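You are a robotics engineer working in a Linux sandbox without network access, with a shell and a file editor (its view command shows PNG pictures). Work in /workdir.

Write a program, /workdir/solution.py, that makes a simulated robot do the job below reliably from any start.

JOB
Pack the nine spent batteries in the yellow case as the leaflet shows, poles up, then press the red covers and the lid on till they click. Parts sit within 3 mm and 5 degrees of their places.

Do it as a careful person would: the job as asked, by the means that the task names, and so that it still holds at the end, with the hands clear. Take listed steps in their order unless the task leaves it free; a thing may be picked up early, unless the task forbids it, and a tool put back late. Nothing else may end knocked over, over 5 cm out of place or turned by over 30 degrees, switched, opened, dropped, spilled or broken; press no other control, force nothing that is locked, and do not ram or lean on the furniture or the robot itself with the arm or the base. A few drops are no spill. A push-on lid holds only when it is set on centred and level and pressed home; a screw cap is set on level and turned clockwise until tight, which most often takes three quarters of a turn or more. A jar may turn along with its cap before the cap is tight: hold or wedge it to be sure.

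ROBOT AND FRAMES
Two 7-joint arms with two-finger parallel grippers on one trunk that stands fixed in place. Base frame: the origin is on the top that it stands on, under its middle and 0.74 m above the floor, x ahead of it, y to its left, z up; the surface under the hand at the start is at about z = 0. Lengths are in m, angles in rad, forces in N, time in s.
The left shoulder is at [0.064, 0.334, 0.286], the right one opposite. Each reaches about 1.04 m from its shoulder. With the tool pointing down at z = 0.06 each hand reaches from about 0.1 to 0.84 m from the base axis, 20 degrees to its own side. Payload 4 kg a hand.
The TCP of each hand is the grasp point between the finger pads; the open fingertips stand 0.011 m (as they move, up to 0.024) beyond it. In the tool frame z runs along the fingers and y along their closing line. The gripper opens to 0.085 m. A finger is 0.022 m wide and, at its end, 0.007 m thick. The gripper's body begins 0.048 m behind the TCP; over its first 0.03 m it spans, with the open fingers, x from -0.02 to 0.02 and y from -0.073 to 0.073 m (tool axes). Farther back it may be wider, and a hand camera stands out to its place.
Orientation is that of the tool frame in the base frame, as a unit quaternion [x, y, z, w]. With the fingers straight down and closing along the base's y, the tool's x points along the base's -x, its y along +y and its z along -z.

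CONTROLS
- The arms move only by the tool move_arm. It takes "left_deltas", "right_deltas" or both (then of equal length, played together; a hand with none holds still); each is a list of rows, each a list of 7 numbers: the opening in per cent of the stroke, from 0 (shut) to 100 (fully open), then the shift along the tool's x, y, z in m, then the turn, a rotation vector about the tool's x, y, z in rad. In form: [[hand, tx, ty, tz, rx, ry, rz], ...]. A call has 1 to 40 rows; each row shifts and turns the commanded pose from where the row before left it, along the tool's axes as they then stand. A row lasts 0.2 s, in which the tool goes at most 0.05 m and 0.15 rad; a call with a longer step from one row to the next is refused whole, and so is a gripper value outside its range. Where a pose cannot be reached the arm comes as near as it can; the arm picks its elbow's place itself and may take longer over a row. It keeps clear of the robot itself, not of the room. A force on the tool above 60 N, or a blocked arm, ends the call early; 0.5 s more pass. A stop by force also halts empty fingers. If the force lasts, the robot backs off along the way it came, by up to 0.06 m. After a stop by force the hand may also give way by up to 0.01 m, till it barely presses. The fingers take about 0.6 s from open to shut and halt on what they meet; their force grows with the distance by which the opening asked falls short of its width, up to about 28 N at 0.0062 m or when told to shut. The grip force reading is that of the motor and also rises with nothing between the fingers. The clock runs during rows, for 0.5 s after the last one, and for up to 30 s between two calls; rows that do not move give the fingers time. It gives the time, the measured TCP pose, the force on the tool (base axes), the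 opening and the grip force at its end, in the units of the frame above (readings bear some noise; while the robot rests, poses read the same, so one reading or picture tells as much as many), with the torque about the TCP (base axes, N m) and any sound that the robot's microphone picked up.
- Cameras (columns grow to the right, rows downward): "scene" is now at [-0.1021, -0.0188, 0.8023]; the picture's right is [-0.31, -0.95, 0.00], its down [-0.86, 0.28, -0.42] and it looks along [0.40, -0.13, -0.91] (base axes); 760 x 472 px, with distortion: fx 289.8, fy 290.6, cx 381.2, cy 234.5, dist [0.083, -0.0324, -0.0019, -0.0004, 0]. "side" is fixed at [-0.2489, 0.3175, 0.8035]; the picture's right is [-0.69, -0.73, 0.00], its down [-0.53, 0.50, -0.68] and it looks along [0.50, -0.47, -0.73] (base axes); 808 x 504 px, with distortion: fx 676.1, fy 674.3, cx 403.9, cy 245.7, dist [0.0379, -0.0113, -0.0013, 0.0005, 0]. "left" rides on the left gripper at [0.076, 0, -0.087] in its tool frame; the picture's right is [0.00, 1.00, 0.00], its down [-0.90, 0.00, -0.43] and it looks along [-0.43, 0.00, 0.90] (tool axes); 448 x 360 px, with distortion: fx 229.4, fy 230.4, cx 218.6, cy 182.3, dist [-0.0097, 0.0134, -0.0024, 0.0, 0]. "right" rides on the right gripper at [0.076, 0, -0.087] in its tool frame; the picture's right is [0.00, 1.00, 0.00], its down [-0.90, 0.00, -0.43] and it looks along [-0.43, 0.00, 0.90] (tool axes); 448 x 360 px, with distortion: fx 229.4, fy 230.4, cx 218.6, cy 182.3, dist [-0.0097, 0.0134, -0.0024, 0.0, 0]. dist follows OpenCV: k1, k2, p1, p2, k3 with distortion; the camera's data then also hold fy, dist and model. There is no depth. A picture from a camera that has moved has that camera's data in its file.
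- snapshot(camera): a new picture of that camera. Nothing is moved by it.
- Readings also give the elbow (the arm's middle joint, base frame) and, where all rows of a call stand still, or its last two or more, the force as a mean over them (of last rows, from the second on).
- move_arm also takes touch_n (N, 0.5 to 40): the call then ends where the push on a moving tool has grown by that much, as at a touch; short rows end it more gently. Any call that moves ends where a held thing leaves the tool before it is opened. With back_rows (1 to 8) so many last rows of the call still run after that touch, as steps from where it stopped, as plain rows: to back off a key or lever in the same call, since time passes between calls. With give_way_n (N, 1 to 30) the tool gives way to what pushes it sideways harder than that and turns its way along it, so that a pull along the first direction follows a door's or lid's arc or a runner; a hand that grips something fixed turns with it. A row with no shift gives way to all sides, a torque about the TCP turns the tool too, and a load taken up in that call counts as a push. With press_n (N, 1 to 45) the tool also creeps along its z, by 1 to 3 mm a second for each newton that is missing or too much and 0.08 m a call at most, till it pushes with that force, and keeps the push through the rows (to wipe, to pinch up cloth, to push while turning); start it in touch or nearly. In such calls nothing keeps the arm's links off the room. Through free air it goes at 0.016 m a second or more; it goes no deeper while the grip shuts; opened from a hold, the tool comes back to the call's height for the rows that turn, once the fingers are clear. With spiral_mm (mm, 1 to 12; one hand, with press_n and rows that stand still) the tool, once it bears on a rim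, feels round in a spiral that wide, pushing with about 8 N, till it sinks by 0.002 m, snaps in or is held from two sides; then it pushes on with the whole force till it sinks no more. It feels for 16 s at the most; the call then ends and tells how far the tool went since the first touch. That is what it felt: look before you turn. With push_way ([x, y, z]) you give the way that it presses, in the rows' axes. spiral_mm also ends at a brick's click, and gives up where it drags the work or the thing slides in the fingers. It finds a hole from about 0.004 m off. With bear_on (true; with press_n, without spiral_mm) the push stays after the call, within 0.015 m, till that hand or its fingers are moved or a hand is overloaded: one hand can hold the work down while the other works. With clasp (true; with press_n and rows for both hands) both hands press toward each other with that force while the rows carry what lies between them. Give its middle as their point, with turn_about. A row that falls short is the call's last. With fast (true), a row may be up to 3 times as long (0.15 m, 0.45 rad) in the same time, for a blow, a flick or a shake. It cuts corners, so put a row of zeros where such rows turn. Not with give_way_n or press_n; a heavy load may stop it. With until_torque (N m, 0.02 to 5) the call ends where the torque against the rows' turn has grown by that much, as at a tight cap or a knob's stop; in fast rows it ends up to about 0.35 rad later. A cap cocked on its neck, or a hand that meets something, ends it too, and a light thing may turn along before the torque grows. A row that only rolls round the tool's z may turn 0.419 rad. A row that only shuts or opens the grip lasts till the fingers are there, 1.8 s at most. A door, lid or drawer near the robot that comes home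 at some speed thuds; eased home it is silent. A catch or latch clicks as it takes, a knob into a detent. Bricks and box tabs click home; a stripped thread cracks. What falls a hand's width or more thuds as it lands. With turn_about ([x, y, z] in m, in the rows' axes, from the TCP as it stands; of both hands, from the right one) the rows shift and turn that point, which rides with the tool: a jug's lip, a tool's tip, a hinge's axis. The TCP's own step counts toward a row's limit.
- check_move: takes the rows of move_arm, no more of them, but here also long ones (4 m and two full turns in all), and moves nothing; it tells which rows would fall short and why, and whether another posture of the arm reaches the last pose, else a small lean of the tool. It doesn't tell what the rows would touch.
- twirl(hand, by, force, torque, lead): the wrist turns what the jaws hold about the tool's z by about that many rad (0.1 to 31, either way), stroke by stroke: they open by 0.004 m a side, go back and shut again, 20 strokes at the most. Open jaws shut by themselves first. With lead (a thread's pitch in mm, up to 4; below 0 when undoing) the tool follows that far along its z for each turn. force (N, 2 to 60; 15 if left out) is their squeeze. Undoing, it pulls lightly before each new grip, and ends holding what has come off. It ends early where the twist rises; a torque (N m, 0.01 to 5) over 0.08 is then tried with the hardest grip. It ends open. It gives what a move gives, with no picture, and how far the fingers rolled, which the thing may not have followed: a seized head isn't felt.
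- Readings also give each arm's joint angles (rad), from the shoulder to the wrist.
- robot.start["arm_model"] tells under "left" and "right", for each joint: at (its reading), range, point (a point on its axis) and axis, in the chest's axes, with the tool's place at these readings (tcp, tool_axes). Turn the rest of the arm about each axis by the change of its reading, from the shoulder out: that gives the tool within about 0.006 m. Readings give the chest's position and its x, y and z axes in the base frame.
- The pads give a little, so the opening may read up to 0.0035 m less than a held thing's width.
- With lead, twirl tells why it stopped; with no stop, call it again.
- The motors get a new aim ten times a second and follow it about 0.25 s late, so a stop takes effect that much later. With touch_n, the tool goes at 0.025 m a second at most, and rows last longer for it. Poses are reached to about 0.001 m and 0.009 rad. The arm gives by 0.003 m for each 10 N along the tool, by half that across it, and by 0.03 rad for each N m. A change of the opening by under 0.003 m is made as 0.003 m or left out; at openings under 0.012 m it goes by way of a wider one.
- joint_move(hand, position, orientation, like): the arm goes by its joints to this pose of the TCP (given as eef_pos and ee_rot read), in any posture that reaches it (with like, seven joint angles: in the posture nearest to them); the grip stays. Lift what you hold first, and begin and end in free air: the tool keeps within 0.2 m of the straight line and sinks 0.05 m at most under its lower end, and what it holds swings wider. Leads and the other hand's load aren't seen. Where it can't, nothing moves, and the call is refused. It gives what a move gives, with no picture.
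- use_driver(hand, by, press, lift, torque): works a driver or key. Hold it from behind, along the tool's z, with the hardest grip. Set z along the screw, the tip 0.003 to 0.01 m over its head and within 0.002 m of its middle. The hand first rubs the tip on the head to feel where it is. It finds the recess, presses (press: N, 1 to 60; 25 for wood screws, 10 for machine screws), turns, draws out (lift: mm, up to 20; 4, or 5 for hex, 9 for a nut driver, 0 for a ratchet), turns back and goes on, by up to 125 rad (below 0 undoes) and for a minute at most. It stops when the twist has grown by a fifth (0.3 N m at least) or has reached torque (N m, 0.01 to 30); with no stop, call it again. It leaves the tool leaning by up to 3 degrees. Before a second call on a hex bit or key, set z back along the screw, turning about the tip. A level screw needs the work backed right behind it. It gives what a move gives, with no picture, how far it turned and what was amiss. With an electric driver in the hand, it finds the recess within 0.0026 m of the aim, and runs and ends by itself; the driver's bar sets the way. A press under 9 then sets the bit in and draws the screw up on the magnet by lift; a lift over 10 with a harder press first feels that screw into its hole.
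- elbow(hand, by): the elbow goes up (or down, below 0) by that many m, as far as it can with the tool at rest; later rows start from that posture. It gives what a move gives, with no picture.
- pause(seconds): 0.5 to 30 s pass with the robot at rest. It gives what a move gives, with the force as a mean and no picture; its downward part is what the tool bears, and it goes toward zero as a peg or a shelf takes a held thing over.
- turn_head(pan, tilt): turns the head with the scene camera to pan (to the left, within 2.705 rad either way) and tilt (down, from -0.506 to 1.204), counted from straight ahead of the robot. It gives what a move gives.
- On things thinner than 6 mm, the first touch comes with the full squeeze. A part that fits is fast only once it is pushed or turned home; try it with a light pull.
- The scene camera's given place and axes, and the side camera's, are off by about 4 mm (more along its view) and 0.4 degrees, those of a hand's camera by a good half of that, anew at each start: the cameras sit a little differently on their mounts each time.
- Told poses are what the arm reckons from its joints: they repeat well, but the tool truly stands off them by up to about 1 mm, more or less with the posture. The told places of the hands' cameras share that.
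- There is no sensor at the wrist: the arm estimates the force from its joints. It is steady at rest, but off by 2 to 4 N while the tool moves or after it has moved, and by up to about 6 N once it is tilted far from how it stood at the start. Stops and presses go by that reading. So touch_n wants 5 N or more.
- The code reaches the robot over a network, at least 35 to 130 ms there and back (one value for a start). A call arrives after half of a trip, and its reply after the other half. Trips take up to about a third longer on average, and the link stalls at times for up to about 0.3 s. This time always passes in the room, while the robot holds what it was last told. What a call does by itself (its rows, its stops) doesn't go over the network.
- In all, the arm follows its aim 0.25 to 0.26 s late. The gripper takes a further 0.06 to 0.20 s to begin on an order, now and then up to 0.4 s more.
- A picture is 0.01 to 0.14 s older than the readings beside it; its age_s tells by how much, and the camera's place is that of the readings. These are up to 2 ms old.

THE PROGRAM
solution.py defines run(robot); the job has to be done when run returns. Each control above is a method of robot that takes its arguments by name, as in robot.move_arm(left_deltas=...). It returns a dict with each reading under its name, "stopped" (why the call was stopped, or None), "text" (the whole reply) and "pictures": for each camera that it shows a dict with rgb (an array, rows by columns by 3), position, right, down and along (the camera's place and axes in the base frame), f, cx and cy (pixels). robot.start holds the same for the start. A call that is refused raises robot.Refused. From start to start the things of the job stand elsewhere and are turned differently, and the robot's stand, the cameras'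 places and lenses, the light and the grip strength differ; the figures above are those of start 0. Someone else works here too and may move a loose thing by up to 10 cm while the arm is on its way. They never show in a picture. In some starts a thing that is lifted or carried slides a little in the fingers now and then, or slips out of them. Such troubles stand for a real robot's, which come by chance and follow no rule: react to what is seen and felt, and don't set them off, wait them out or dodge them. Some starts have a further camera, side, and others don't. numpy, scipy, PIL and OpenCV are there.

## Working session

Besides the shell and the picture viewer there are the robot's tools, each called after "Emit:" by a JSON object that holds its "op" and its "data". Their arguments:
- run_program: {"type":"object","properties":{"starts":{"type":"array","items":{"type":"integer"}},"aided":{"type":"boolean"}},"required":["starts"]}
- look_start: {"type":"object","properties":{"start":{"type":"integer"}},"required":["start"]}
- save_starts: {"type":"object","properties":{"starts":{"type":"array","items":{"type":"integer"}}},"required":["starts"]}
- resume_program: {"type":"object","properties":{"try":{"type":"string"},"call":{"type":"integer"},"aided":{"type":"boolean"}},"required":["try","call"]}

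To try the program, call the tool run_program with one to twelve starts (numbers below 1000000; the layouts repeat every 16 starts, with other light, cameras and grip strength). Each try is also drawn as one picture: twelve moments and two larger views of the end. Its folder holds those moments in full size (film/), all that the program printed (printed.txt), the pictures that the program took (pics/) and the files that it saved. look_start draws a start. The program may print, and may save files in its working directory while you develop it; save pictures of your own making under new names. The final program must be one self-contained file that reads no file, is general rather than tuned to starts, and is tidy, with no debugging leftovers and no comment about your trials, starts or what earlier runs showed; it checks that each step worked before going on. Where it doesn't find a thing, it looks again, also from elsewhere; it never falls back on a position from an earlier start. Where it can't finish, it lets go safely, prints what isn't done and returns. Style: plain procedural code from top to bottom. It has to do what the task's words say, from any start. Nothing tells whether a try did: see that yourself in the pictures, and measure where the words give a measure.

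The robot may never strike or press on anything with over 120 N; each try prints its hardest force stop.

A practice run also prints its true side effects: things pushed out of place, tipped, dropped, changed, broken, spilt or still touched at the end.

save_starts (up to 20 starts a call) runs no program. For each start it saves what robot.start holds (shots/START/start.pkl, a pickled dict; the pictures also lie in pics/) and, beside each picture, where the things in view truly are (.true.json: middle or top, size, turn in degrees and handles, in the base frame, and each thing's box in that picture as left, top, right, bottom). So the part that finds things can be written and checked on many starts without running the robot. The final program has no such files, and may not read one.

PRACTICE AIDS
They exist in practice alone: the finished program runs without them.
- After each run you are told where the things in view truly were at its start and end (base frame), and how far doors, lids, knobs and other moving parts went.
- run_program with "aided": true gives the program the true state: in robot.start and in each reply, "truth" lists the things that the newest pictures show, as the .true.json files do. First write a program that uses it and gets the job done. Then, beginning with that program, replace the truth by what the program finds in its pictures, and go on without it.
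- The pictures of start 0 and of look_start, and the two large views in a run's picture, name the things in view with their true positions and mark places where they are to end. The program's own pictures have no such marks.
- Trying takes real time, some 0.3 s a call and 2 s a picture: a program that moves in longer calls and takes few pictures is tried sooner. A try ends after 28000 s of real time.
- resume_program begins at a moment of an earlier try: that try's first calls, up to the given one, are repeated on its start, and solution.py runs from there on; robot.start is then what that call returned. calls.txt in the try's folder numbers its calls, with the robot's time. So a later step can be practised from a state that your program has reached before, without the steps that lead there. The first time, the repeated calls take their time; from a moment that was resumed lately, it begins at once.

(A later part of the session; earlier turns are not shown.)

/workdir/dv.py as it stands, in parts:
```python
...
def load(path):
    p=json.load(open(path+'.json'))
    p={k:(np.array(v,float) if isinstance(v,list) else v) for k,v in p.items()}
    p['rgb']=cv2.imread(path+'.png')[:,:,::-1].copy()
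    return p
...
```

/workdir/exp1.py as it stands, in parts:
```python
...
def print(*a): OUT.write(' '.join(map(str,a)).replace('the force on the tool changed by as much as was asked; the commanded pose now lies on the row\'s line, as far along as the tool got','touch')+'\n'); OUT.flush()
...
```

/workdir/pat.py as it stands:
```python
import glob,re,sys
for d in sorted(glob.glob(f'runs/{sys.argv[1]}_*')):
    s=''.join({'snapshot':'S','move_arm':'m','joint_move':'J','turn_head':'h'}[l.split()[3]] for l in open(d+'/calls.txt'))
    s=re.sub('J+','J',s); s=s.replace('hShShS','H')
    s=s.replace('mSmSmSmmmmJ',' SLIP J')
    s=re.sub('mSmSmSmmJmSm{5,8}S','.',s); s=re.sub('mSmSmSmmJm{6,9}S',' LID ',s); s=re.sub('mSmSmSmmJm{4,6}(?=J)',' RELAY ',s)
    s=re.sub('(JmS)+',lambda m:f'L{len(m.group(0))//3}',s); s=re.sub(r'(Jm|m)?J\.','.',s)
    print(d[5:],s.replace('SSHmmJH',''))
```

View /workdir/v/a.png

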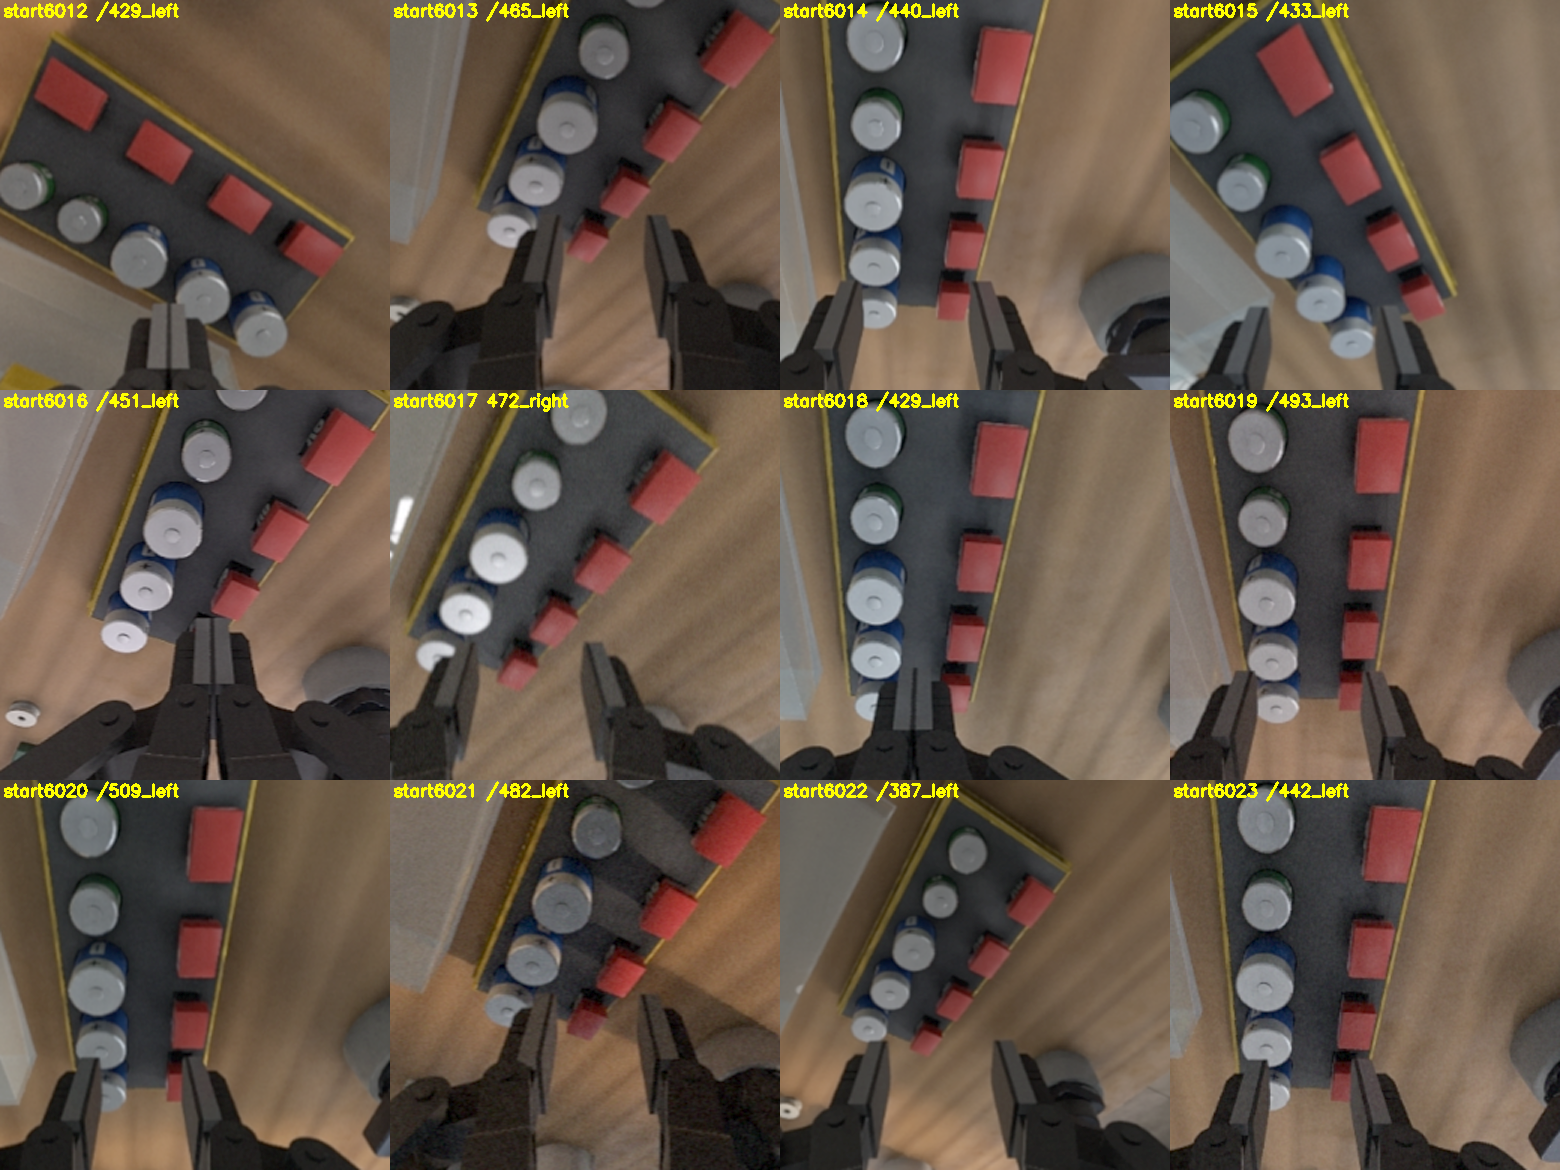

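Emit:
{"op": "run_program", "data": {"starts": [7000,7001,7002,7003,7004,7005,7006,7007,7008,7009,7010,7011]}}

```text
start 7000: the program ran to its end; ended at 776 s after 443 calls; force stops 0; side effects: none; picture: runs/039_start7000/film.png
truly, at the start (base frame, m): battery case middle [0.251, -0.073, 0.017], turned -89.0 degrees; large round battery middle [0.365, 0.118, 0.031], turned 81.0 degrees; large round battery middle [0.123, 0.029, 0.031], turned -116.0 degrees; large round battery middle [0.305, 0.175, 0.031], turned 75.0 degrees; medium round battery middle [0.299, 0.086, 0.025], turned -14.0 degrees; medium round battery middle [0.484, 0.156, 0.025], turned 30.0 degrees; block battery middle [0.079, -0.087, 0.024], turned -73.0 degrees; block battery middle [0.215, -0.347, 0.024], turned 95.0 degrees; block battery middle [0.379, -0.304, 0.024], turned -67.0 degrees; block battery middle [0.12, -0.201, 0.024], turned -19.0 degrees; pole cover middle [0.293, -0.396, 0.007], turned -30.0 degrees; pole cover middle [0.235, -0.24, 0.007], turned 129.0 degrees; pole cover middle [0.434, -0.289, 0.007], turned 78.0 degrees; pole cover middle [0.07, -0.179, 0.007], turned -165.0 degrees; battery case lid middle [0.393, -0.105, 0.043], turned -90.0 degrees; battery leaflet middle [0.577, -0.105, 0.133], turned -90.0 degrees
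truly, at the end (base frame, m): battery case middle [0.251, -0.073, 0.017], turned -89.0 degrees; large round battery middle [0.278, -0.078, 0.039], turned 67.0 degrees; large round battery middle [0.277, -0.031, 0.039], turned -40.0 degrees; large round battery middle [0.276, 0.016, 0.039], turned 32.0 degrees; medium round battery middle [0.279, -0.122, 0.033], turned -58.0 degrees; medium round battery middle [0.28, -0.163, 0.033], turned 0.0 degrees; block battery middle [0.216, -0.045, 0.032], turned -88.0 degrees; block battery middle [0.219, -0.158, 0.032], turned 91.0 degrees; block battery middle [0.214, 0.011, 0.032], turned -89.0 degrees; block battery middle [0.218, -0.101, 0.032], turned -89.0 degrees; pole cover middle [0.219, -0.158, 0.053], turned -89.0 degrees; pole cover middle [0.216, -0.045, 0.053], turned 92.0 degrees; pole cover middle [0.214, 0.011, 0.053], turned 91.0 degrees; pole cover middle [0.218, -0.101, 0.053], turned -89.0 degrees; battery case lid middle [0.251, -0.073, 0.059], turned -89.0 degrees

start 7001: the program ran to its end; ended at 576 s after 350 calls; force stops 0; side effects: none; picture: runs/039_start7001/film.png
truly, at the start (base frame, m): battery case middle [0.301, -0.104, 0.017], turned -89.0 degrees; large round battery middle [0.325, 0.106, 0.031], turned 118.0 degrees; large round battery middle [0.218, -0.278, 0.031], turned 62.0 degrees; large round battery middle [0.12, 0.011, 0.031], turned 80.0 degrees; medium round battery middle [0.188, -0.188, 0.025], turned -152.0 degrees; medium round battery middle [0.439, 0.115, 0.025], turned 150.0 degrees; block battery middle [0.358, -0.283, 0.024], turned 5.0 degrees; block battery middle [0.458, -0.405, 0.024], turned -165.0 degrees; block battery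 middle [0.256, -0.359, 0.024], turned -49.0 degrees; block battery middle [0.364, -0.362, 0.024], turned 45.0 degrees; pole cover middle [0.535, -0.377, 0.007], turned -33.0 degrees; pole cover middle [0.15, -0.341, 0.007], turned -58.0 degrees; pole cover middle [0.204, -0.396, 0.007], turned 91.0 degrees; pole cover middle [0.471, -0.293, 0.007], turned 22.0 degrees; battery case lid middle [0.443, -0.105, 0.043], turned -90.0 degrees; battery leaflet middle [0.627, -0.105, 0.133], turned -90.0 degrees
truly, at the end (base frame, m): battery case middle [0.3, -0.103, 0.017], turned -89.0 degrees; large round battery middle [0.325, -0.014, 0.039], turned 104.0 degrees; large round battery middle [0.326, -0.062, 0.039], turned 33.0 degrees; large round battery middle [0.327, -0.109, 0.039], turned 142.0 degrees; medium round battery middle [0.328, -0.193, 0.033], turned -137.0 degrees; medium round battery middle [0.327, -0.152, 0.033], turned 120.0 degrees; block battery middle [0.266, -0.075, 0.032], turned 91.0 degrees; block battery middle [0.266, -0.131, 0.032], turned 91.0 degrees; block battery middle [0.267, -0.187, 0.032], turned -89.0 degrees; block battery middle [0.264, -0.02, 0.032], turned 91.0 degrees; pole cover middle [0.266, -0.075, 0.053], turned 91.0 degrees; pole cover middle [0.266, -0.131, 0.053], turned -89.0 degrees; pole cover middle [0.267, -0.187, 0.053], turned 91.0 degrees; pole cover middle [0.264, -0.02, 0.053], turned 90.0 degrees; battery case lid middle [0.3, -0.103, 0.059], turned -89.0 degrees

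start 7002: the program ran to its end; ended at 590 s after 349 calls; force stops 0; side effects: none; picture: runs/039_start7002/film.png
truly, at the start (base frame, m): battery case middle [0.289, -0.164, 0.017], turned -93.0 degrees; large round battery middle [0.373, 0.097, 0.031], turned 164.0 degrees; large round battery middle [0.166, 0.037, 0.031], turned 50.0 degrees; large round battery middle [0.364, 0.016, 0.031], turned 34.0 degrees; medium round battery middle [0.186, -0.09, 0.025], turned -30.0 degrees; medium round battery middle [0.213, 0.156, 0.025], turned -40.0 degrees; block battery middle [0.147, -0.151, 0.024], turned 59.0 degrees; block battery middle [0.237, -0.368, 0.024], turned -8.0 degrees; block battery middle [0.316, -0.342, 0.024], turned 147.0 degrees; block battery middle [0.194, -0.48, 0.024], turned 85.0 degrees; pole cover middle [0.171, -0.377, 0.007], turned 144.0 degrees; pole cover middle [0.111, -0.21, 0.007], turned 46.0 degrees; pole cover middle [0.381, -0.345, 0.007], turned -21.0 degrees; pole cover middle [0.391, -0.456, 0.007], turned -137.0 degrees; battery case lid middle [0.443, -0.176, 0.043], turned -87.0 degrees; battery leaflet middle [0.625, -0.16, 0.133], turned -90.0 degrees
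truly, at the end (base frame, m): battery case middle [0.289, -0.163, 0.017], turned -93.0 degrees; large round battery middle [0.32, -0.076, 0.039], turned 131.0 degrees; large round battery middle [0.317, -0.123, 0.039], turned 48.0 degrees; large round battery middle [0.316, -0.17, 0.039], turned 2.0 degrees; medium round battery middle [0.311, -0.255, 0.033], turned 8.0 degrees; medium round battery middle [0.313, -0.214, 0.033], turned -43.0 degrees; block battery middle [0.259, -0.077, 0.032], turned 87.0 degrees; block battery middle [0.253, -0.19, 0.032], turned -93.0 degrees; block battery middle [0.256, -0.134, 0.032], turned 87.0 degrees; block battery middle [0.251, -0.246, 0.032], turned 87.0 degrees; pole cover middle [0.251, -0.246, 0.053], turned 87.0 degrees; pole cover middle [0.253, -0.19, 0.053], turned 87.0 degrees; pole cover middle [0.259, -0.077, 0.053], turned 87.0 degrees; pole cover middle [0.256, -0.134, 0.053], turned -93.0 degrees; battery case lid middle [0.289, -0.163, 0.059], turned -93.0 degrees

start 7003: the program ran to its end; ended at 583 s after 351 calls; force stops 0; side effects: none; picture: runs/039_start7003/film.png
truly, at the start (base frame, m): battery case middle [0.234, -0.079, 0.017], turned -85.0 degrees; large round battery middle [0.08, -0.136, 0.031], turned 99.0 degrees; large round battery middle [0.372, 0.13, 0.031], turned -126.0 degrees; large round battery middle [0.152, 0.152, 0.031], turned 80.0 degrees; medium round battery middle [0.43, 0.106, 0.025], turned -162.0 degrees; medium round battery middle [0.264, 0.087, 0.025], turned 3.0 degrees; block battery middle [0.168, -0.252, 0.024], turned 25.0 degrees; block battery middle [0.242, -0.262, 0.024], turned 106.0 degrees; block battery middle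 [0.33, -0.352, 0.024], turned -117.0 degrees; block battery middle [0.193, -0.347, 0.024], turned -71.0 degrees; pole cover middle [0.239, -0.325, 0.007], turned 0.0 degrees; pole cover middle [0.434, -0.38, 0.007], turned -11.0 degrees; pole cover middle [0.347, -0.421, 0.007], turned -70.0 degrees; pole cover middle [0.393, -0.309, 0.007], turned -57.0 degrees; battery case lid middle [0.393, -0.105, 0.043], turned -90.0 degrees; battery leaflet middle [0.577, -0.105, 0.133], turned -90.0 degrees
truly, at the end (base frame, m): battery case middle [0.234, -0.079, 0.017], turned -85.0 degrees; large round battery middle [0.257, -0.036, 0.039], turned 149.0 degrees; large round battery middle [0.261, -0.082, 0.039], turned 180.0 degrees; large round battery middle [0.252, 0.011, 0.039], turned 71.0 degrees; medium round battery middle [0.266, -0.127, 0.033], turned 143.0 degrees; medium round battery middle [0.269, -0.167, 0.033], turned 23.0 degrees; block battery middle [0.203, -0.111, 0.032], turned 96.0 degrees; block battery middle [0.192, 0.002, 0.032], turned 95.0 degrees; block battery middle [0.198, -0.055, 0.032], turned -85.0 degrees; block battery middle [0.208, -0.166, 0.032], turned -84.0 degrees; pole cover middle [0.203, -0.111, 0.053], turned -84.0 degrees; pole cover middle [0.192, 0.002, 0.053], turned 95.0 degrees; pole cover middle [0.208, -0.166, 0.053], turned -84.0 degrees; pole cover middle [0.198, -0.055, 0.053], turned -85.0 degrees; battery case lid middle [0.234, -0.079, 0.059], turned -85.0 degrees

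start 7004: the program ran to its end; ended at 793 s after 449 calls; force stops 0; side effects: none; picture: runs/039_start7004/film.png
truly, at the start (base frame, m): battery case middle [0.25, -0.283, 0.017], turned -91.0 degrees; large round battery middle [0.44, -0.023, 0.031], turned -95.0 degrees; large round battery middle [0.355, -0.064, 0.031], turned 59.0 degrees; large round battery middle [0.125, -0.178, 0.031], turned 137.0 degrees; medium round battery middle [0.264, -0.087, 0.025], turned -24.0 degrees; medium round battery middle [0.383, -0.123, 0.025], turned -126.0 degrees; block battery middle [0.23, -0.563, 0.024], turned -57.0 degrees; block battery middle [0.218, -0.516, 0.024], turned -88.0 degrees; block battery middle [0.444, -0.49, 0.024], turned 12.0 degrees; block battery middle [0.36, -0.611, 0.024], turned -120.0 degrees; pole cover middle [0.141, -0.28, 0.007], turned 169.0 degrees; pole cover middle [0.262, -0.468, 0.007], turned 164.0 degrees; pole cover middle [0.384, -0.538, 0.007], turned -42.0 degrees; battery case lid middle [0.392, -0.295, 0.043], turned -88.0 degrees; twine stand leaflet middle [0.577, 0.215, 0.133], turned -90.0 degrees; drag weight middle [0.368, 0.04, 0.006], turned -90.0 degrees
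truly, at the end (base frame, m): battery case middle [0.25, -0.283, 0.017], turned -91.0 degrees; large round battery middle [0.278, -0.243, 0.039], turned -111.0 degrees; large round battery middle [0.279, -0.195, 0.039], turned 28.0 degrees; large round battery middle [0.276, -0.29, 0.039], turned -180.0 degrees; medium round battery middle [0.274, -0.374, 0.033], turned -25.0 degrees; medium round battery middle [0.276, -0.334, 0.033], turned -171.0 degrees; block battery middle [0.214, -0.366, 0.032], turned -91.0 degrees; block battery middle [0.215, -0.309, 0.032], turned -91.0 degrees; block battery middle [0.218, -0.198, 0.032], turned 89.0 degrees; block battery middle [0.216, -0.253, 0.032], turned 89.0 degrees; pole cover middle [0.214, -0.366, 0.053], turned 89.0 degrees; pole cover middle [0.215, -0.309, 0.053], turned 89.0 degrees; pole cover middle [0.216, -0.253, 0.053], turned -91.0 degrees; pole cover middle [0.218, -0.198, 0.053], turned 89.0 degrees; battery case lid middle [0.25, -0.283, 0.059], turned -91.0 degrees

start 7005: the program ran to its end; ended at 777 s after 465 calls; force stops 0; side effects: none; picture: runs/039_start7005/film.png
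truly, at the start (base frame, m): battery case middle [0.273, -0.149, 0.017], turned -89.0 degrees; large round battery middle [0.39, 0.076, 0.031], turned -165.0 degrees; large round battery middle [0.319, 0.069, 0.031], turned -116.0 degrees; large round battery middle [0.466, 0.072, 0.031], turned 126.0 degrees; medium round battery middle [0.173, -0.159, 0.025], turned -140.0 degrees; medium round battery middle [0.201, 0.076, 0.025], turned -128.0 degrees; block battery middle [0.459, -0.384, 0.024], turned 60.0 degrees; block battery middle [0.47, -0.338, 0.024], turned -11.0 degrees; block battery middle [0.344, -0.41, 0.024], turned 92.0 degrees; block battery middle [0.176, -0.26, 0.024], turned -61.0 degrees; pole cover middle [0.134, -0.096, 0.007], turned 143.0 degrees; pole cover middle [0.169, -0.452, 0.007], turned -83.0 degrees; pole cover middle [0.338, -0.361, 0.007], turned -118.0 degrees; pole cover middle [0.134, -0.368, 0.007], turned 123.0 degrees; battery case lid middle [0.433, -0.112, 0.043], turned -83.0 degrees; battery leaflet middle [0.622, -0.136, 0.133], turned -89.0 degrees
truly, at the end (base frame, m): battery case middle [0.272, -0.149, 0.017], turned -89.0 degrees; large round battery middle [0.298, -0.06, 0.039], turned -149.0 degrees; large round battery middle [0.299, -0.154, 0.039], turned -115.0 degrees; large round battery middle [0.298, -0.107, 0.039], turned 112.0 degrees; medium round battery middle [0.301, -0.238, 0.033], turned -108.0 degrees; medium round battery middle [0.3, -0.198, 0.033], turned 174.0 degrees; block battery middle [0.236, -0.066, 0.032], turned 91.0 degrees; block battery middle [0.239, -0.178, 0.032], turned 91.0 degrees; block battery middle [0.238, -0.122, 0.032], turned 91.0 degrees; block battery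 middle [0.24, -0.233, 0.032], turned -89.0 degrees; pole cover middle [0.238, -0.122, 0.053], turned 91.0 degrees; pole cover middle [0.24, -0.178, 0.054], turned -89.0 degrees; pole cover middle [0.236, -0.066, 0.053], turned -89.0 degrees; pole cover middle [0.24, -0.233, 0.053], turned 91.0 degrees; battery case lid middle [0.272, -0.149, 0.059], turned -89.0 degrees

start 7006: the program ran to its end; ended at 699 s after 406 calls; force stops 0; side effects: none; picture: runs/039_start7006/film.png
truly, at the start (base frame, m): battery case middle [0.211, -0.131, 0.017], turned -95.0 degrees; large round battery middle [0.45, 0.12, 0.031], turned -32.0 degrees; large round battery middle [0.237, 0.054, 0.031], turned -60.0 degrees; large round battery middle [0.349, 0.156, 0.031], turned 80.0 degrees; medium round battery middle [0.192, 0.126, 0.025], turned -30.0 degrees; medium round battery middle [0.275, 0.109, 0.025], turned 153.0 degrees; block battery middle [0.378, -0.338, 0.024], turned -124.0 degrees; block battery middle [0.317, -0.258, 0.024], turned 53.0 degrees; block battery middle [0.415, -0.281, 0.024], turned -81.0 degrees; block battery middle [0.174, -0.401, 0.024], turned 23.0 degrees; pole cover middle [0.324, -0.313, 0.007], turned 149.0 degrees; pole cover middle [0.213, -0.31, 0.007], turned 150.0 degrees; pole cover middle [0.365, -0.391, 0.007], turned -141.0 degrees; pole cover middle [0.099, -0.181, 0.007], turned 178.0 degrees; battery case lid middle [0.367, -0.078, 0.043], turned -94.0 degrees; battery leaflet middle [0.572, -0.137, 0.133], turned -89.0 degrees
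truly, at the end (base frame, m): battery case middle [0.21, -0.13, 0.017], turned -94.0 degrees; large round battery middle [0.244, -0.044, 0.039], turned 9.0 degrees; large round battery middle [0.237, -0.138, 0.039], turned -65.0 degrees; large round battery middle [0.24, -0.091, 0.039], turned 60.0 degrees; medium round battery middle [0.23, -0.222, 0.033], turned -50.0 degrees; medium round battery middle [0.233, -0.182, 0.033], turned 89.0 degrees; block battery middle [0.178, -0.099, 0.032], turned -95.0 degrees; block battery middle [0.174, -0.155, 0.032], turned 85.0 degrees; block battery middle [0.183, -0.044, 0.032], turned -95.0 degrees; block battery middle [0.17, -0.211, 0.032], turned 85.0 degrees; pole cover middle [0.183, -0.044, 0.053], turned 85.0 degrees; pole cover middle [0.174, -0.155, 0.053], turned 85.0 degrees; pole cover middle [0.17, -0.211, 0.053], turned 85.0 degrees; pole cover middle [0.178, -0.099, 0.053], turned -95.0 degrees; battery case lid middle [0.21, -0.13, 0.059], turned -95.0 degrees

start 7007: the program ran to its end; ended at 898 s after 496 calls; force stops 0; side effects: none; picture: runs/039_start7007/film.png
truly, at the start (base frame, m): battery case middle [0.288, -0.255, 0.017], turned -90.0 degrees; large round battery middle [0.464, -0.124, 0.031], turned 108.0 degrees; large round battery middle [0.335, 0.01, 0.031], turned -172.0 degrees; large round battery middle [0.322, -0.052, 0.031], turned 5.0 degrees; medium round battery middle [0.112, -0.153, 0.025], turned -128.0 degrees; medium round battery middle [0.154, -0.069, 0.025], turned 19.0 degrees; block battery middle [0.086, -0.232, 0.024], turned 158.0 degrees; block battery middle [0.318, -0.506, 0.024], turned -19.0 degrees; block battery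 middle [0.13, -0.431, 0.024], turned 112.0 degrees; block battery middle [0.341, -0.453, 0.024], turned -145.0 degrees; pole cover middle [0.15, -0.368, 0.007], turned 103.0 degrees; pole cover middle [0.43, -0.546, 0.007], turned 120.0 degrees; pole cover middle [0.479, -0.488, 0.007], turned -126.0 degrees; pole cover middle [0.262, -0.446, 0.007], turned 36.0 degrees; battery case lid middle [0.442, -0.312, 0.043], turned -88.0 degrees; guide pulley middle [0.348, 0.09, 0.007], turned -90.0 degrees
truly, at the end (base frame, m): battery case middle [0.287, -0.255, 0.017], turned -90.0 degrees; large round battery middle [0.314, -0.261, 0.039], turned 78.0 degrees; large round battery middle [0.314, -0.214, 0.039], turned 143.0 degrees; large round battery middle [0.315, -0.167, 0.039], turned 5.0 degrees; medium round battery middle [0.314, -0.304, 0.033], turned -102.0 degrees; medium round battery middle [0.314, -0.345, 0.033], turned 79.0 degrees; block battery middle [0.254, -0.282, 0.032], turned 90.0 degrees; block battery middle [0.254, -0.171, 0.032], turned 90.0 degrees; block battery middle [0.253, -0.339, 0.032], turned 90.0 degrees; block battery middle [0.253, -0.226, 0.032], turned -90.0 degrees; pole cover middle [0.253, -0.339, 0.053], turned -90.0 degrees; pole cover middle [0.254, -0.282, 0.053], turned 90.0 degrees; pole cover middle [0.254, -0.171, 0.053], turned -90.0 degrees; pole cover middle [0.253, -0.226, 0.053], turned 90.0 degrees; battery case lid middle [0.287, -0.255, 0.059], turned -90.0 degrees

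start 7008: the program ran to its end; ended at 1161 s after 667 calls; force stops 0; side effects: none; picture: runs/039_start7008/film.png
truly, at the start (base frame, m): battery case middle [0.234, -0.097, 0.017], turned -86.0 degrees; large round battery middle [0.11, 0.103, 0.031], turned -165.0 degrees; large round battery middle [0.218, 0.164, 0.031], turned -66.0 degrees; large round battery middle [0.324, 0.18, 0.031], turned -179.0 degrees; medium round battery middle [0.395, 0.075, 0.025], turned -170.0 degrees; medium round battery middle [0.439, 0.169, 0.025], turned 140.0 degrees; block battery middle [0.119, -0.192, 0.024], turned -102.0 degrees; block battery middle [0.339, -0.417, 0.024], turned 126.0 degrees; block battery middle [0.213, -0.335, 0.024], turned -127.0 degrees; block battery middle [0.351, -0.35, 0.024], turned 132.0 degrees; pole cover middle [0.39, -0.257, 0.007], turned 70.0 degrees; pole cover middle [0.05, -0.242, 0.007], turned 112.0 degrees; pole cover middle [0.327, -0.258, 0.007], turned -14.0 degrees; pole cover middle [0.284, -0.311, 0.007], turned 80.0 degrees; battery case lid middle [0.389, -0.095, 0.043], turned -94.0 degrees; battery leaflet middle [0.577, -0.105, 0.133], turned -90.0 degrees
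truly, at the end (base frame, m): battery case middle [0.234, -0.097, 0.017], turned -86.0 degrees; large round battery middle [0.261, -0.101, 0.039], turned 139.0 degrees; large round battery middle [0.254, -0.007, 0.039], turned -107.0 degrees; large round battery middle [0.257, -0.055, 0.039], turned 140.0 degrees; medium round battery middle [0.267, -0.184, 0.033], turned -134.0 degrees; medium round battery middle [0.264, -0.145, 0.033], turned 130.0 degrees; block battery middle [0.198, -0.072, 0.032], turned -86.0 degrees; block battery middle [0.202, -0.127, 0.032], turned 94.0 degrees; block battery middle [0.205, -0.184, 0.032], turned -86.0 degrees; block battery middle [0.194, -0.015, 0.032], turned -85.0 degrees; pole cover middle [0.202, -0.127, 0.053], turned 94.0 degrees; pole cover middle [0.205, -0.184, 0.053], turned -86.0 degrees; pole cover middle [0.194, -0.015, 0.053], turned -85.0 degrees; pole cover middle [0.198, -0.072, 0.053], turned 94.0 degrees; battery case lid middle [0.234, -0.097, 0.059], turned -86.0 degrees

start 7009: the program ran to its end; ended at 731 s after 433 calls; force stops 0; side effects: none; picture: runs/039_start7009/film.png
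truly, at the start (base frame, m): battery case middle [0.302, -0.479, 0.017], turned -89.0 degrees; large round battery middle [0.311, -0.312, 0.031], turned -25.0 degrees; large round battery middle [0.338, -0.223, 0.031], turned 87.0 degrees; large round battery middle [0.23, -0.284, 0.031], turned -169.0 degrees; medium round battery middle [0.466, -0.288, 0.025], turned 166.0 degrees; medium round battery middle [0.114, -0.409, 0.025], turned -115.0 degrees; block battery middle [0.398, -0.728, 0.024], turned -118.0 degrees; block battery middle [0.101, -0.562, 0.024], turned -6.0 degrees; block battery middle [0.331, -0.695, 0.024], turned -3.0 degrees; block battery middle [0.449, -0.676, 0.024], turned -100.0 degrees; pole cover middle [0.431, -0.624, 0.007], turned 128.0 degrees; pole cover middle [0.148, -0.659, 0.007], turned 35.0 degrees; pole cover middle [0.513, -0.755, 0.007], turned 166.0 degrees; pole cover middle [0.252, -0.669, 0.007], turned -64.0 degrees; battery case lid middle [0.443, -0.455, 0.043], turned -90.0 degrees; centring cone middle [0.428, 0.02, 0.027], turned -90.0 degrees
truly, at the end (base frame, m): battery case middle [0.301, -0.48, 0.017], turned -89.0 degrees; large round battery middle [0.328, -0.439, 0.039], turned -68.0 degrees; large round battery middle [0.327, -0.392, 0.039], turned 43.0 degrees; large round battery middle [0.329, -0.486, 0.039], turned -123.0 degrees; medium round battery middle [0.329, -0.53, 0.033], turned 137.0 degrees; medium round battery middle [0.329, -0.57, 0.033], turned -113.0 degrees; block battery middle [0.267, -0.452, 0.032], turned -90.0 degrees; block battery middle [0.268, -0.509, 0.032], turned 91.0 degrees; block battery middle [0.266, -0.397, 0.032], turned -90.0 degrees; block battery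 middle [0.268, -0.565, 0.032], turned 91.0 degrees; pole cover middle [0.268, -0.509, 0.053], turned 90.0 degrees; pole cover middle [0.267, -0.452, 0.053], turned 90.0 degrees; pole cover middle [0.268, -0.565, 0.053], turned 91.0 degrees; pole cover middle [0.266, -0.397, 0.053], turned 90.0 degrees; battery case lid middle [0.301, -0.48, 0.059], turned -89.0 degrees

start 7010: the program ran to its end; ended at 835 s after 488 calls; force stops 0; side effects: tw pulley was pushed out of place; picture: runs/039_start7010/film.png
truly, at the start (base frame, m): battery case middle [0.3, -0.15, 0.017], turned -93.0 degrees; large round battery middle [0.213, 0.045, 0.031], turned -23.0 degrees; large round battery middle [0.367, 0.072, 0.031], turned 115.0 degrees; large round battery middle [0.215, 0.152, 0.031], turned -166.0 degrees; medium round battery middle [0.456, 0.126, 0.025], turned -40.0 degrees; medium round battery middle [0.297, 0.131, 0.025], turned 14.0 degrees; block battery middle [0.463, -0.403, 0.024], turned -82.0 degrees; block battery middle [0.098, -0.206, 0.024], turned -170.0 degrees; block battery middle [0.52, -0.481, 0.024], turned 147.0 degrees; block battery middle [0.252, -0.381, 0.024], turned -174.0 degrees; pole cover middle [0.334, -0.421, 0.007], turned -75.0 degrees; pole cover middle [0.188, -0.207, 0.007], turned -145.0 degrees; pole cover middle [0.436, -0.329, 0.007], turned 122.0 degrees; pole cover middle [0.146, -0.435, 0.007], turned 42.0 degrees; battery case lid middle [0.451, -0.159, 0.043], turned -91.0 degrees; guide pulley middle [0.348, 0.19, 0.007], turned -90.0 degrees
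truly, at the end (base frame, m): battery case middle [0.3, -0.15, 0.017], turned -93.0 degrees; large round battery middle [0.332, -0.063, 0.039], turned -26.0 degrees; large round battery middle [0.329, -0.111, 0.039], turned 95.0 degrees; large round battery middle [0.327, -0.157, 0.039], turned -170.0 degrees; medium round battery middle [0.325, -0.201, 0.033], turned -119.0 degrees; medium round battery middle [0.322, -0.241, 0.033], turned -47.0 degrees; block battery middle [0.271, -0.064, 0.032], turned -93.0 degrees; block battery middle [0.265, -0.175, 0.032], turned -93.0 degrees; block battery middle [0.262, -0.232, 0.032], turned 87.0 degrees; block battery middle [0.268, -0.12, 0.032], turned -94.0 degrees; pole cover middle [0.268, -0.12, 0.053], turned -94.0 degrees; pole cover middle [0.271, -0.064, 0.053], turned -93.0 degrees; pole cover middle [0.265, -0.175, 0.053], turned 87.0 degrees; pole cover middle [0.262, -0.232, 0.053], turned 87.0 degrees; battery case lid middle [0.3, -0.15, 0.06], turned -93.0 degrees

start 7011: the program ran to its end; ended at 586 s after 349 calls; force stops 0; side effects: none; picture: runs/039_start7011/film.png
truly, at the start (base frame, m): battery case middle [0.238, -0.105, 0.017], turned -90.0 degrees; large round battery middle [0.112, 0.17, 0.031], turned -11.0 degrees; large round battery middle [0.206, 0.129, 0.031], turned 153.0 degrees; large round battery middle [0.27, 0.096, 0.031], turned 125.0 degrees; medium round battery middle [0.104, -0.097, 0.025], turned 116.0 degrees; medium round battery middle [0.394, 0.121, 0.025], turned 121.0 degrees; block battery middle [0.404, -0.33, 0.024], turned -106.0 degrees; block battery middle [0.331, -0.335, 0.024], turned 74.0 degrees; block battery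 middle [0.228, -0.401, 0.024], turned 77.0 degrees; block battery middle [0.24, -0.348, 0.024], turned -91.0 degrees; pole cover middle [0.134, -0.17, 0.007], turned 169.0 degrees; pole cover middle [0.156, -0.383, 0.007], turned -75.0 degrees; pole cover middle [0.447, -0.383, 0.007], turned -65.0 degrees; pole cover middle [0.351, -0.394, 0.007], turned 78.0 degrees; battery case lid middle [0.38, -0.072, 0.043], turned -87.0 degrees; battery leaflet middle [0.569, -0.094, 0.133], turned -90.0 degrees
truly, at the end (base frame, m): battery case middle [0.238, -0.105, 0.017], turned -90.0 degrees; large round battery middle [0.265, -0.064, 0.039], turned -117.0 degrees; large round battery middle [0.265, -0.111, 0.039], turned 153.0 degrees; large round battery middle [0.265, -0.017, 0.039], turned 109.0 degrees; medium round battery middle [0.265, -0.154, 0.033], turned 116.0 degrees; medium round battery middle [0.265, -0.194, 0.033], turned 111.0 degrees; block battery middle [0.204, -0.021, 0.032], turned -90.0 degrees; block battery middle [0.205, -0.076, 0.032], turned 90.0 degrees; block battery middle [0.204, -0.189, 0.032], turned 91.0 degrees; block battery middle [0.204, -0.133, 0.032], turned -90.0 degrees; pole cover middle [0.204, -0.021, 0.053], turned -90.0 degrees; pole cover middle [0.204, -0.189, 0.053], turned -89.0 degrees; pole cover middle [0.205, -0.076, 0.053], turned -90.0 degrees; pole cover middle [0.204, -0.133, 0.053], turned 90.0 degrees; battery case lid middle [0.238, -0.105, 0.059], turned -90.0 degrees
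```

```bash
cd /workdir && python3 pat.py 039; echo printed: $(cat runs/039_*/printed.txt | wc -c); python3 - <<'EOF'
import re
L=[l.split() for l in open('runs/039_start7010/calls.txt')]
s=''
for l in L[:260]:
    c={'snapshot':'S','move_arm':'m','joint_move':'J','turn_head':'h'}[l[3]]
    s+=c
    if c=='S': s+=f'({l[0]}@{float(l[1]):.0f}) '
print(s)
EOF
ls runs/039_start7010/pics | grep png | head -70 | tr '\n' ' '
```

```text
039_start7000 L17mL17........mL1mSmSmmL2JmmmmmmS....L1mJ LID J
039_start7001 L10.............L1mJ LID J
039_start7002 L10............mJmmm.L1mJ LID J
039_start7003 L9.............L1mJ LID J
039_start7004 L10.......mJ RELAY L3....JmJ RELAY L3.mJmmmJmJ RELAY L3.L1JmJ LID J
039_start7005 L27...........mL1mSmmmJ RELAY L3.JmJ RELAY L3.L1mJ LID J
039_start7006 L27...........mJmmm..L1mJ LID J
039_start7007 L36........JmJ RELAY L3....mJ RELAY L3.L1JmJ LID J
039_start7008 L16....mJ SLIP L6mL1mSmSmmJmmmL6mJ RELAY L3JmL1mSmSmmJmmL6JmJ RELAY L3mJ RELAY L3...mL1mSmSmmJmmL6.JmJ RELAY L3mmmmJ RELAY L3..mJmmm..mJ RELAY L3.L1mJ LID J
039_start7009 L6....mL1mSmL1mSmJ RELAY L3.mJ SLIP L6...mJ RELAY L3...mJmmmJmmm.mJmmm.L1mJ LID J
039_start7010 L13....mJ SLIP L6JmJ RELAY L3....JmJ RELAY L3....JmL1mSmSmmJmmL6.L1mJ LID mJmmmJ
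039_start7011 L9...JmL1mS..........L1mJ LID J
printed: 0
S(1@0) S(2@0) hS(4@2) hS(6@4) hS(8@5) mmJJhS(14@26) hS(16@27) hS(18@29) JJmS(22@36) JmS(25@43) JmS(28@50) JJmS(32@55) JJJJmS(38@72) JmS(41@76) JmS(44@85) JmS(47@91) JmS(50@99) JmS(53@102) JJmS(57@108) JmS(60@114) JmS(63@118) mJmS(67@123) mS(69@126) mS(71@129) mmJmS(76@135) mmmmmS(82@144) mJmS(86@149) mS(88@153) mS(90@155) mmJmS(95@162) mmmmmS(101@171) mJmS(105@176) mS(107@180) mS(109@182) mmJmS(114@189) mmmmmS(120@199) mJmS(124@205) mS(126@208) mS(128@211) mmJmS(133@219) mmmmmS(139@228) mJmS(143@234) mS(145@237) mS(147@240) mmmmJmS(154@248) JmS(157@255) JmS(160@261) JmS(163@265) JmS(166@268) JmS(169@275) JJmJJJmS(177@293) mS(179@297) mS(181@300) mmJJJJmmmmmmJmS(196@330) JmS(199@334) JmS(202@337) mJmS(206@343) mS(208@346) mS(210@348) mmJmS(215@355) mmmmmS(221@365) JJmJmS(227@377) mS(229@380) mS(231@383) mmJmS(236@391) mmmmmS(242@400) JJmJJmS(249@414) mS(251@418) mS(253@421) mmJmS(258@430) mm
000_left.png 000_right.png 000_scene.png 000_side.png 001_left.png 002_right.png 004_scene.png 006_scene.png 008_scene.png 016_scene.png 018_scene.png 020_scene.png 025_left.png 029_left.png 033_left.png 038_left.png 047_right.png 051_right.png 055_right.png 059_right.png 063_right.png 066_right.png 071_right.png 075_right.png 078_right.png 083_right.png 086_right.png 088_right.png 094_right.png 101_right.png 106_right.png 108_right.png 110_right.png 116_right.png 123_right.png 128_right.png 130_right.png 132_right.png 138_right.png 145_right.png 149_right.png 152_right.png 154_right.png 159_right.png 166_right.png 171_right.png 173_right.png 175_right.png 183_right.png 186_right.png 190_right.png 193_right.png 196_right.png 200_right.png 209_left.png 211_left.png 213_left.png 230_left.png 233_left.png 236_left.png 241_left.png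 243_left.png 245_left.png 250_left.png 257_left.png 263_right.png 265_right.png 268_right.png 273_right.png 279_right.png 
```

View /workdir/runs/039_start7010/film.png

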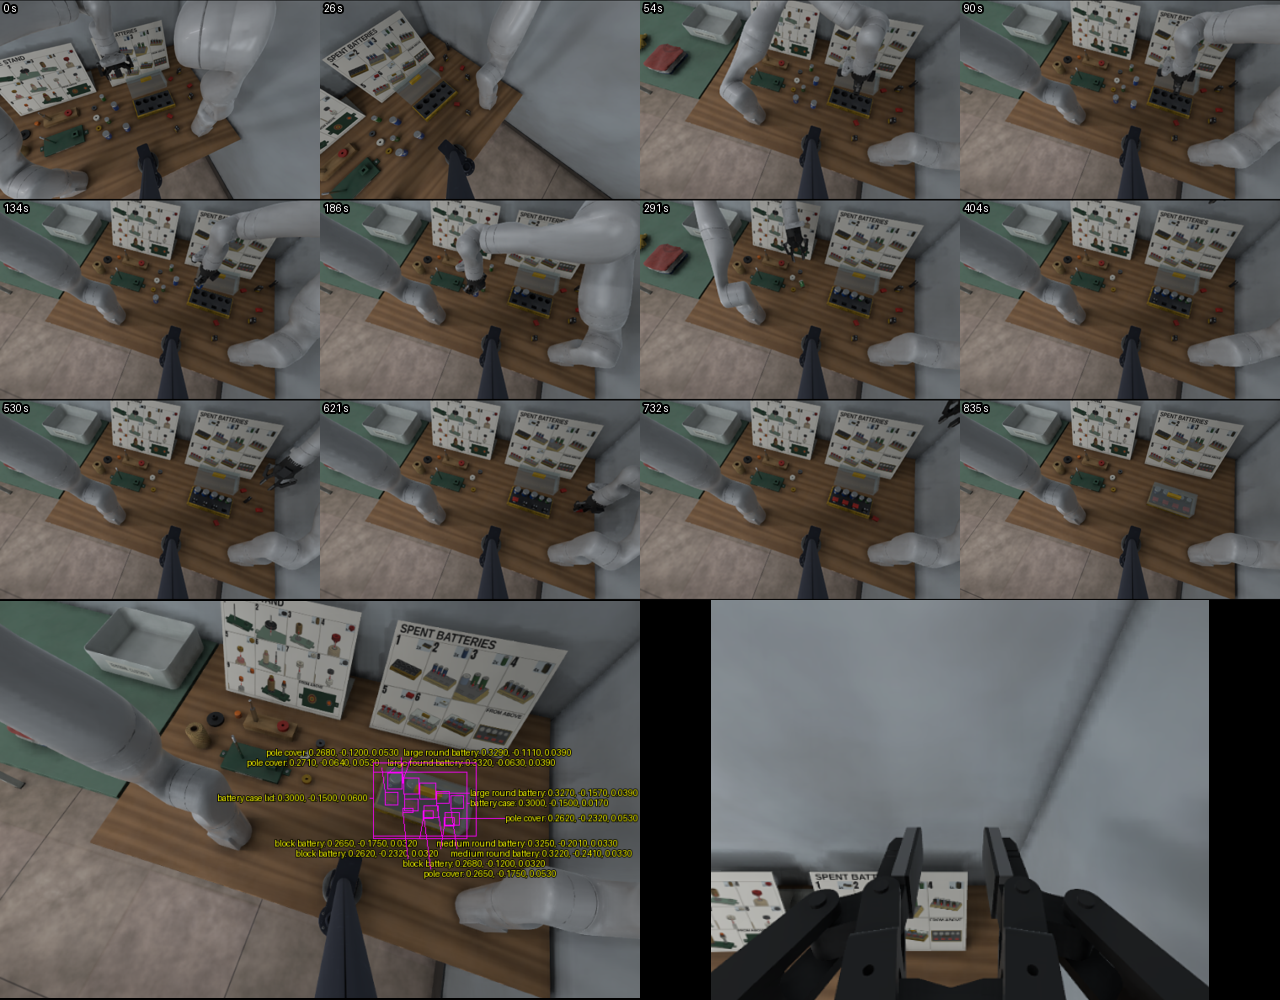

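```bash
cd /workdir && python3 - <<'EOF'
import cv2,numpy as np
names='171_right 175_right 183_right 190_right 196_right 200_right 209_left 211_left 213_left 230_left 233_left 236_left'.split()
ims=[]
for n in names:
    im=cv2.imread(f'runs/039_start7010/pics/{n}.png'); im=cv2.resize(im,(392,315))
    cv2.putText(im,n,(4,16),0,0.55,(0,255,255),2); ims.append(im)
cv2.imwrite('v/a.png',np.vstack([np.hstack(ims[i:i+4]) for i in range(0,12,4)]))
EOF
sed -n 178,197p runs/039_start7010/calls.txt | tr '\n' ';'
```

```text
178 296.5 s move_arm;179 296.6 s snapshot;180 299.7 s move_arm;181 299.8 s snapshot;182 301.5 s move_arm;183 303.4 s move_arm;184 304.8 s joint_move;185 308.1 s joint_move;186 311.4 s joint_move;187 312.9 s joint_move;188 313.7 s move_arm;189 319.8 s move_arm;190 321.8 s move_arm;191 322.8 s move_arm;192 325.0 s move_arm;193 326.6 s move_arm;194 328.7 s joint_move;195 329.5 s move_arm;196 329.6 s snapshot;197 332.9 s joint_move;
```

View /workdir/v/a.png

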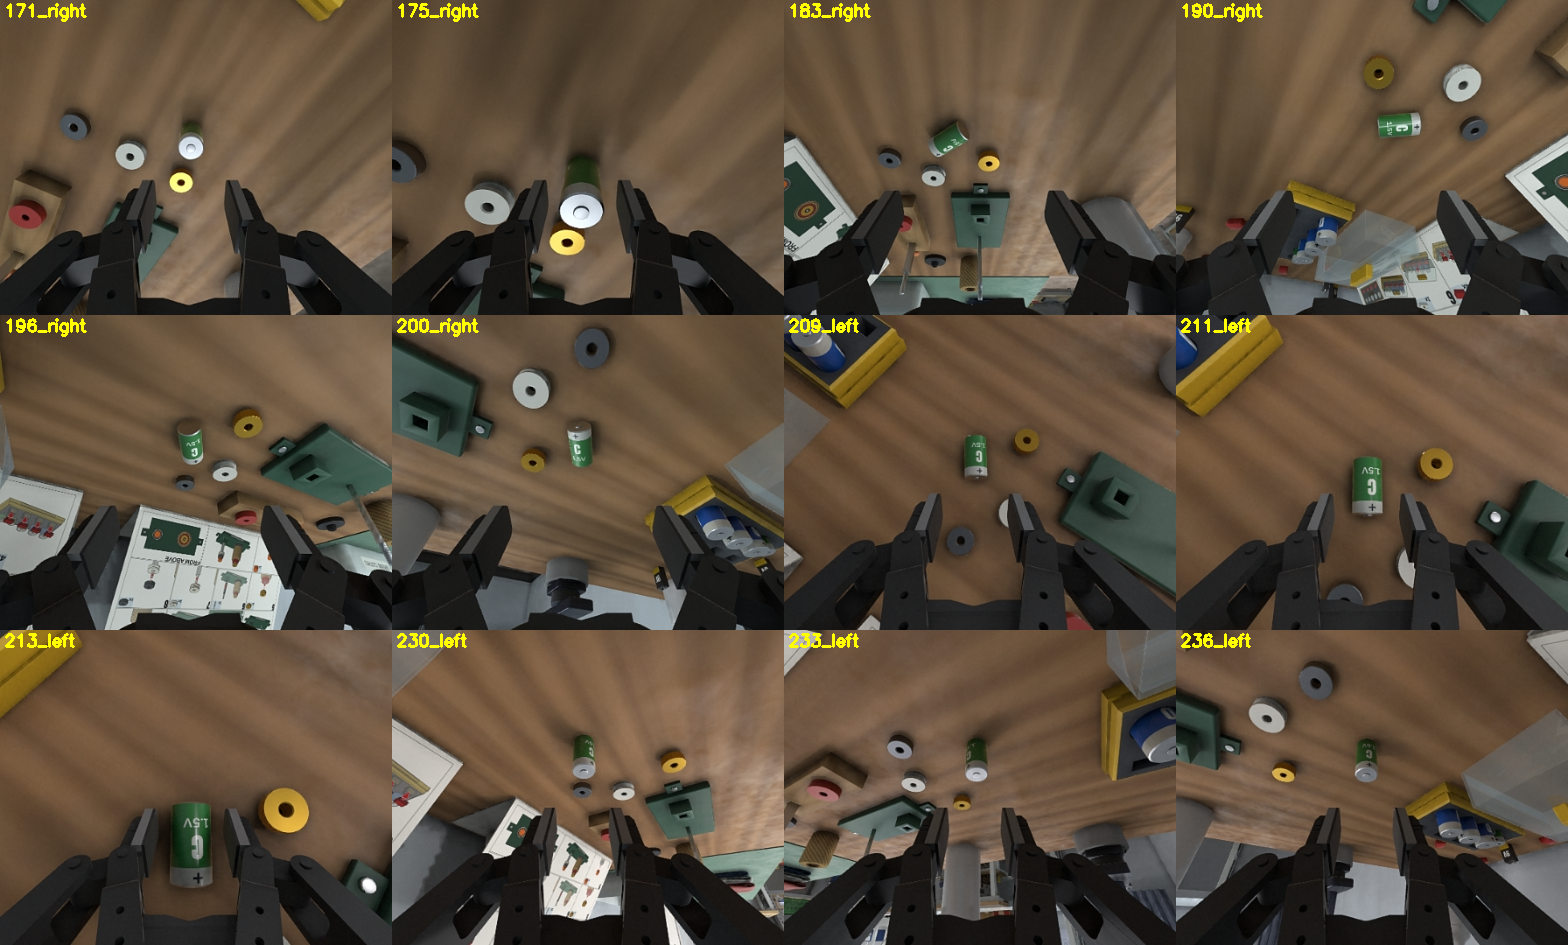

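```bash
cd /workdir && cat > pul.py <<'EOF'
import cv2,numpy as np,json,sys
def at(d,n,px,z=0.013,scale=448/392):
    j=json.load(open(f'{d}/pics/{n}.json'))
    u,v=np.array(px)*scale
    r=(u-j['cx'])/j['f']*np.array(j['right'])+(v-j['cy'])/j.get('fy',j['f'])*np.array(j['down'])+np.array(j['along'])
    p=np.array(j['position']); return np.round(p+r*(z-p[2])/r[2],3)[:2]
d='runs/039_start7010'
for n,pts in {'171_right':[(74,126),(130,156),(181,182)],'183_right':[(889-784,158),(934-784,177),(989-784,163)],
  '190_right':[(1474-1176,129),(1463-1176,84),(1379-1176,73)],'200_right':[(591-392,348-315),(530-392,389-315),(533-392,461-315)],
  '236_left':[(1316-1176,681-630),(1267-1176,717-630),(1283-1176,773-630)]}.items():
    print(n,'grey',at(d,n,pts[0]),'white',at(d,n,pts[1]),'yellow',at(d,n,pts[2]))
EOF
python3 pul.py; ls runs/039_start7010/film; python3 - <<'EOF'
import cv2,numpy as np,glob
fs=sorted(glob.glob('/workdir/runs/039_start7010/film/*.png'))
ims=[]
for f in fs:
    im=cv2.imread(f)
    if im.shape[1]>700: 
        c=cv2.resize(im[120:260,220:420],None,fx=1.6,fy=1.6,interpolation=cv2.INTER_CUBIC); cv2.putText(c,f.split('/')[-1][:-4],(4,16),0,0.5,(0,255,255),1); ims.append(c)
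ims=ims[2:10]+ims[-2:]
cv2.imwrite('/workdir/v/a.png',np.vstack([np.hstack(ims[i:i+5]) for i in (0,5)]))
EOF
```

```text
171_right grey [0.42  0.186] white [0.35  0.189] yellow [0.279 0.191]
183_right grey [0.417 0.181] white [0.36  0.219] yellow [0.278 0.19 ]
190_right grey [0.413 0.193] white [0.359 0.225] yellow [0.278 0.191]
200_right grey [0.421 0.193] white [0.362 0.226] yellow [0.28  0.191]
236_left grey [0.421 0.19 ] white [0.361 0.222] yellow [0.279 0.19 ]
00_0s.png
01_26s.png
02_54s.png
03_90s.png
04_134s.png
05_186s.png
06_291s.png
07_404s.png
08_530s.png
09_621s.png
10_732s.png
11_835s.pngTraceback (most recent call last):
  File "<stdin>", line 9, in <module>
    return _nx.concatenate(arrs, 1, dtype=dtype, casting=casting)
           ~~~~~~~~~~~~~~~^^^^^^^^^^^^^^^^^^^^^^^^^^^^^^^^^^^^^^^
ValueError: need at least one array to concatenate
```

View /workdir/v/a.png

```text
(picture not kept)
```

```bash
cd /workdir && python3 - <<'EOF'
import cv2,numpy as np,glob
fs=sorted(glob.glob('/workdir/runs/039_start7010/film/*.png'))
ims=[]
for k in (3,4,6,7,9,11):
    f=fs[k]; im=cv2.imread(f); h,w=im.shape[:2]
    c=cv2.resize(im[int(.25*h):int(.55*h),int(.32*w):int(.58*w)],(390,280),interpolation=cv2.INTER_CUBIC); c=cv2.convertScaleAbs(c,alpha=1.6)
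    cv2.putText(c,f.split('/')[-1][:-4],(4,16),0,0.5,(0,255,255),1); ims.append(c)
print(im.shape)
cv2.imwrite('/workdir/v/b.png',np.vstack([np.hstack(ims[i:i+3]) for i in (0,3)]))
EOF
```

```text
(400, 640, 3)
```

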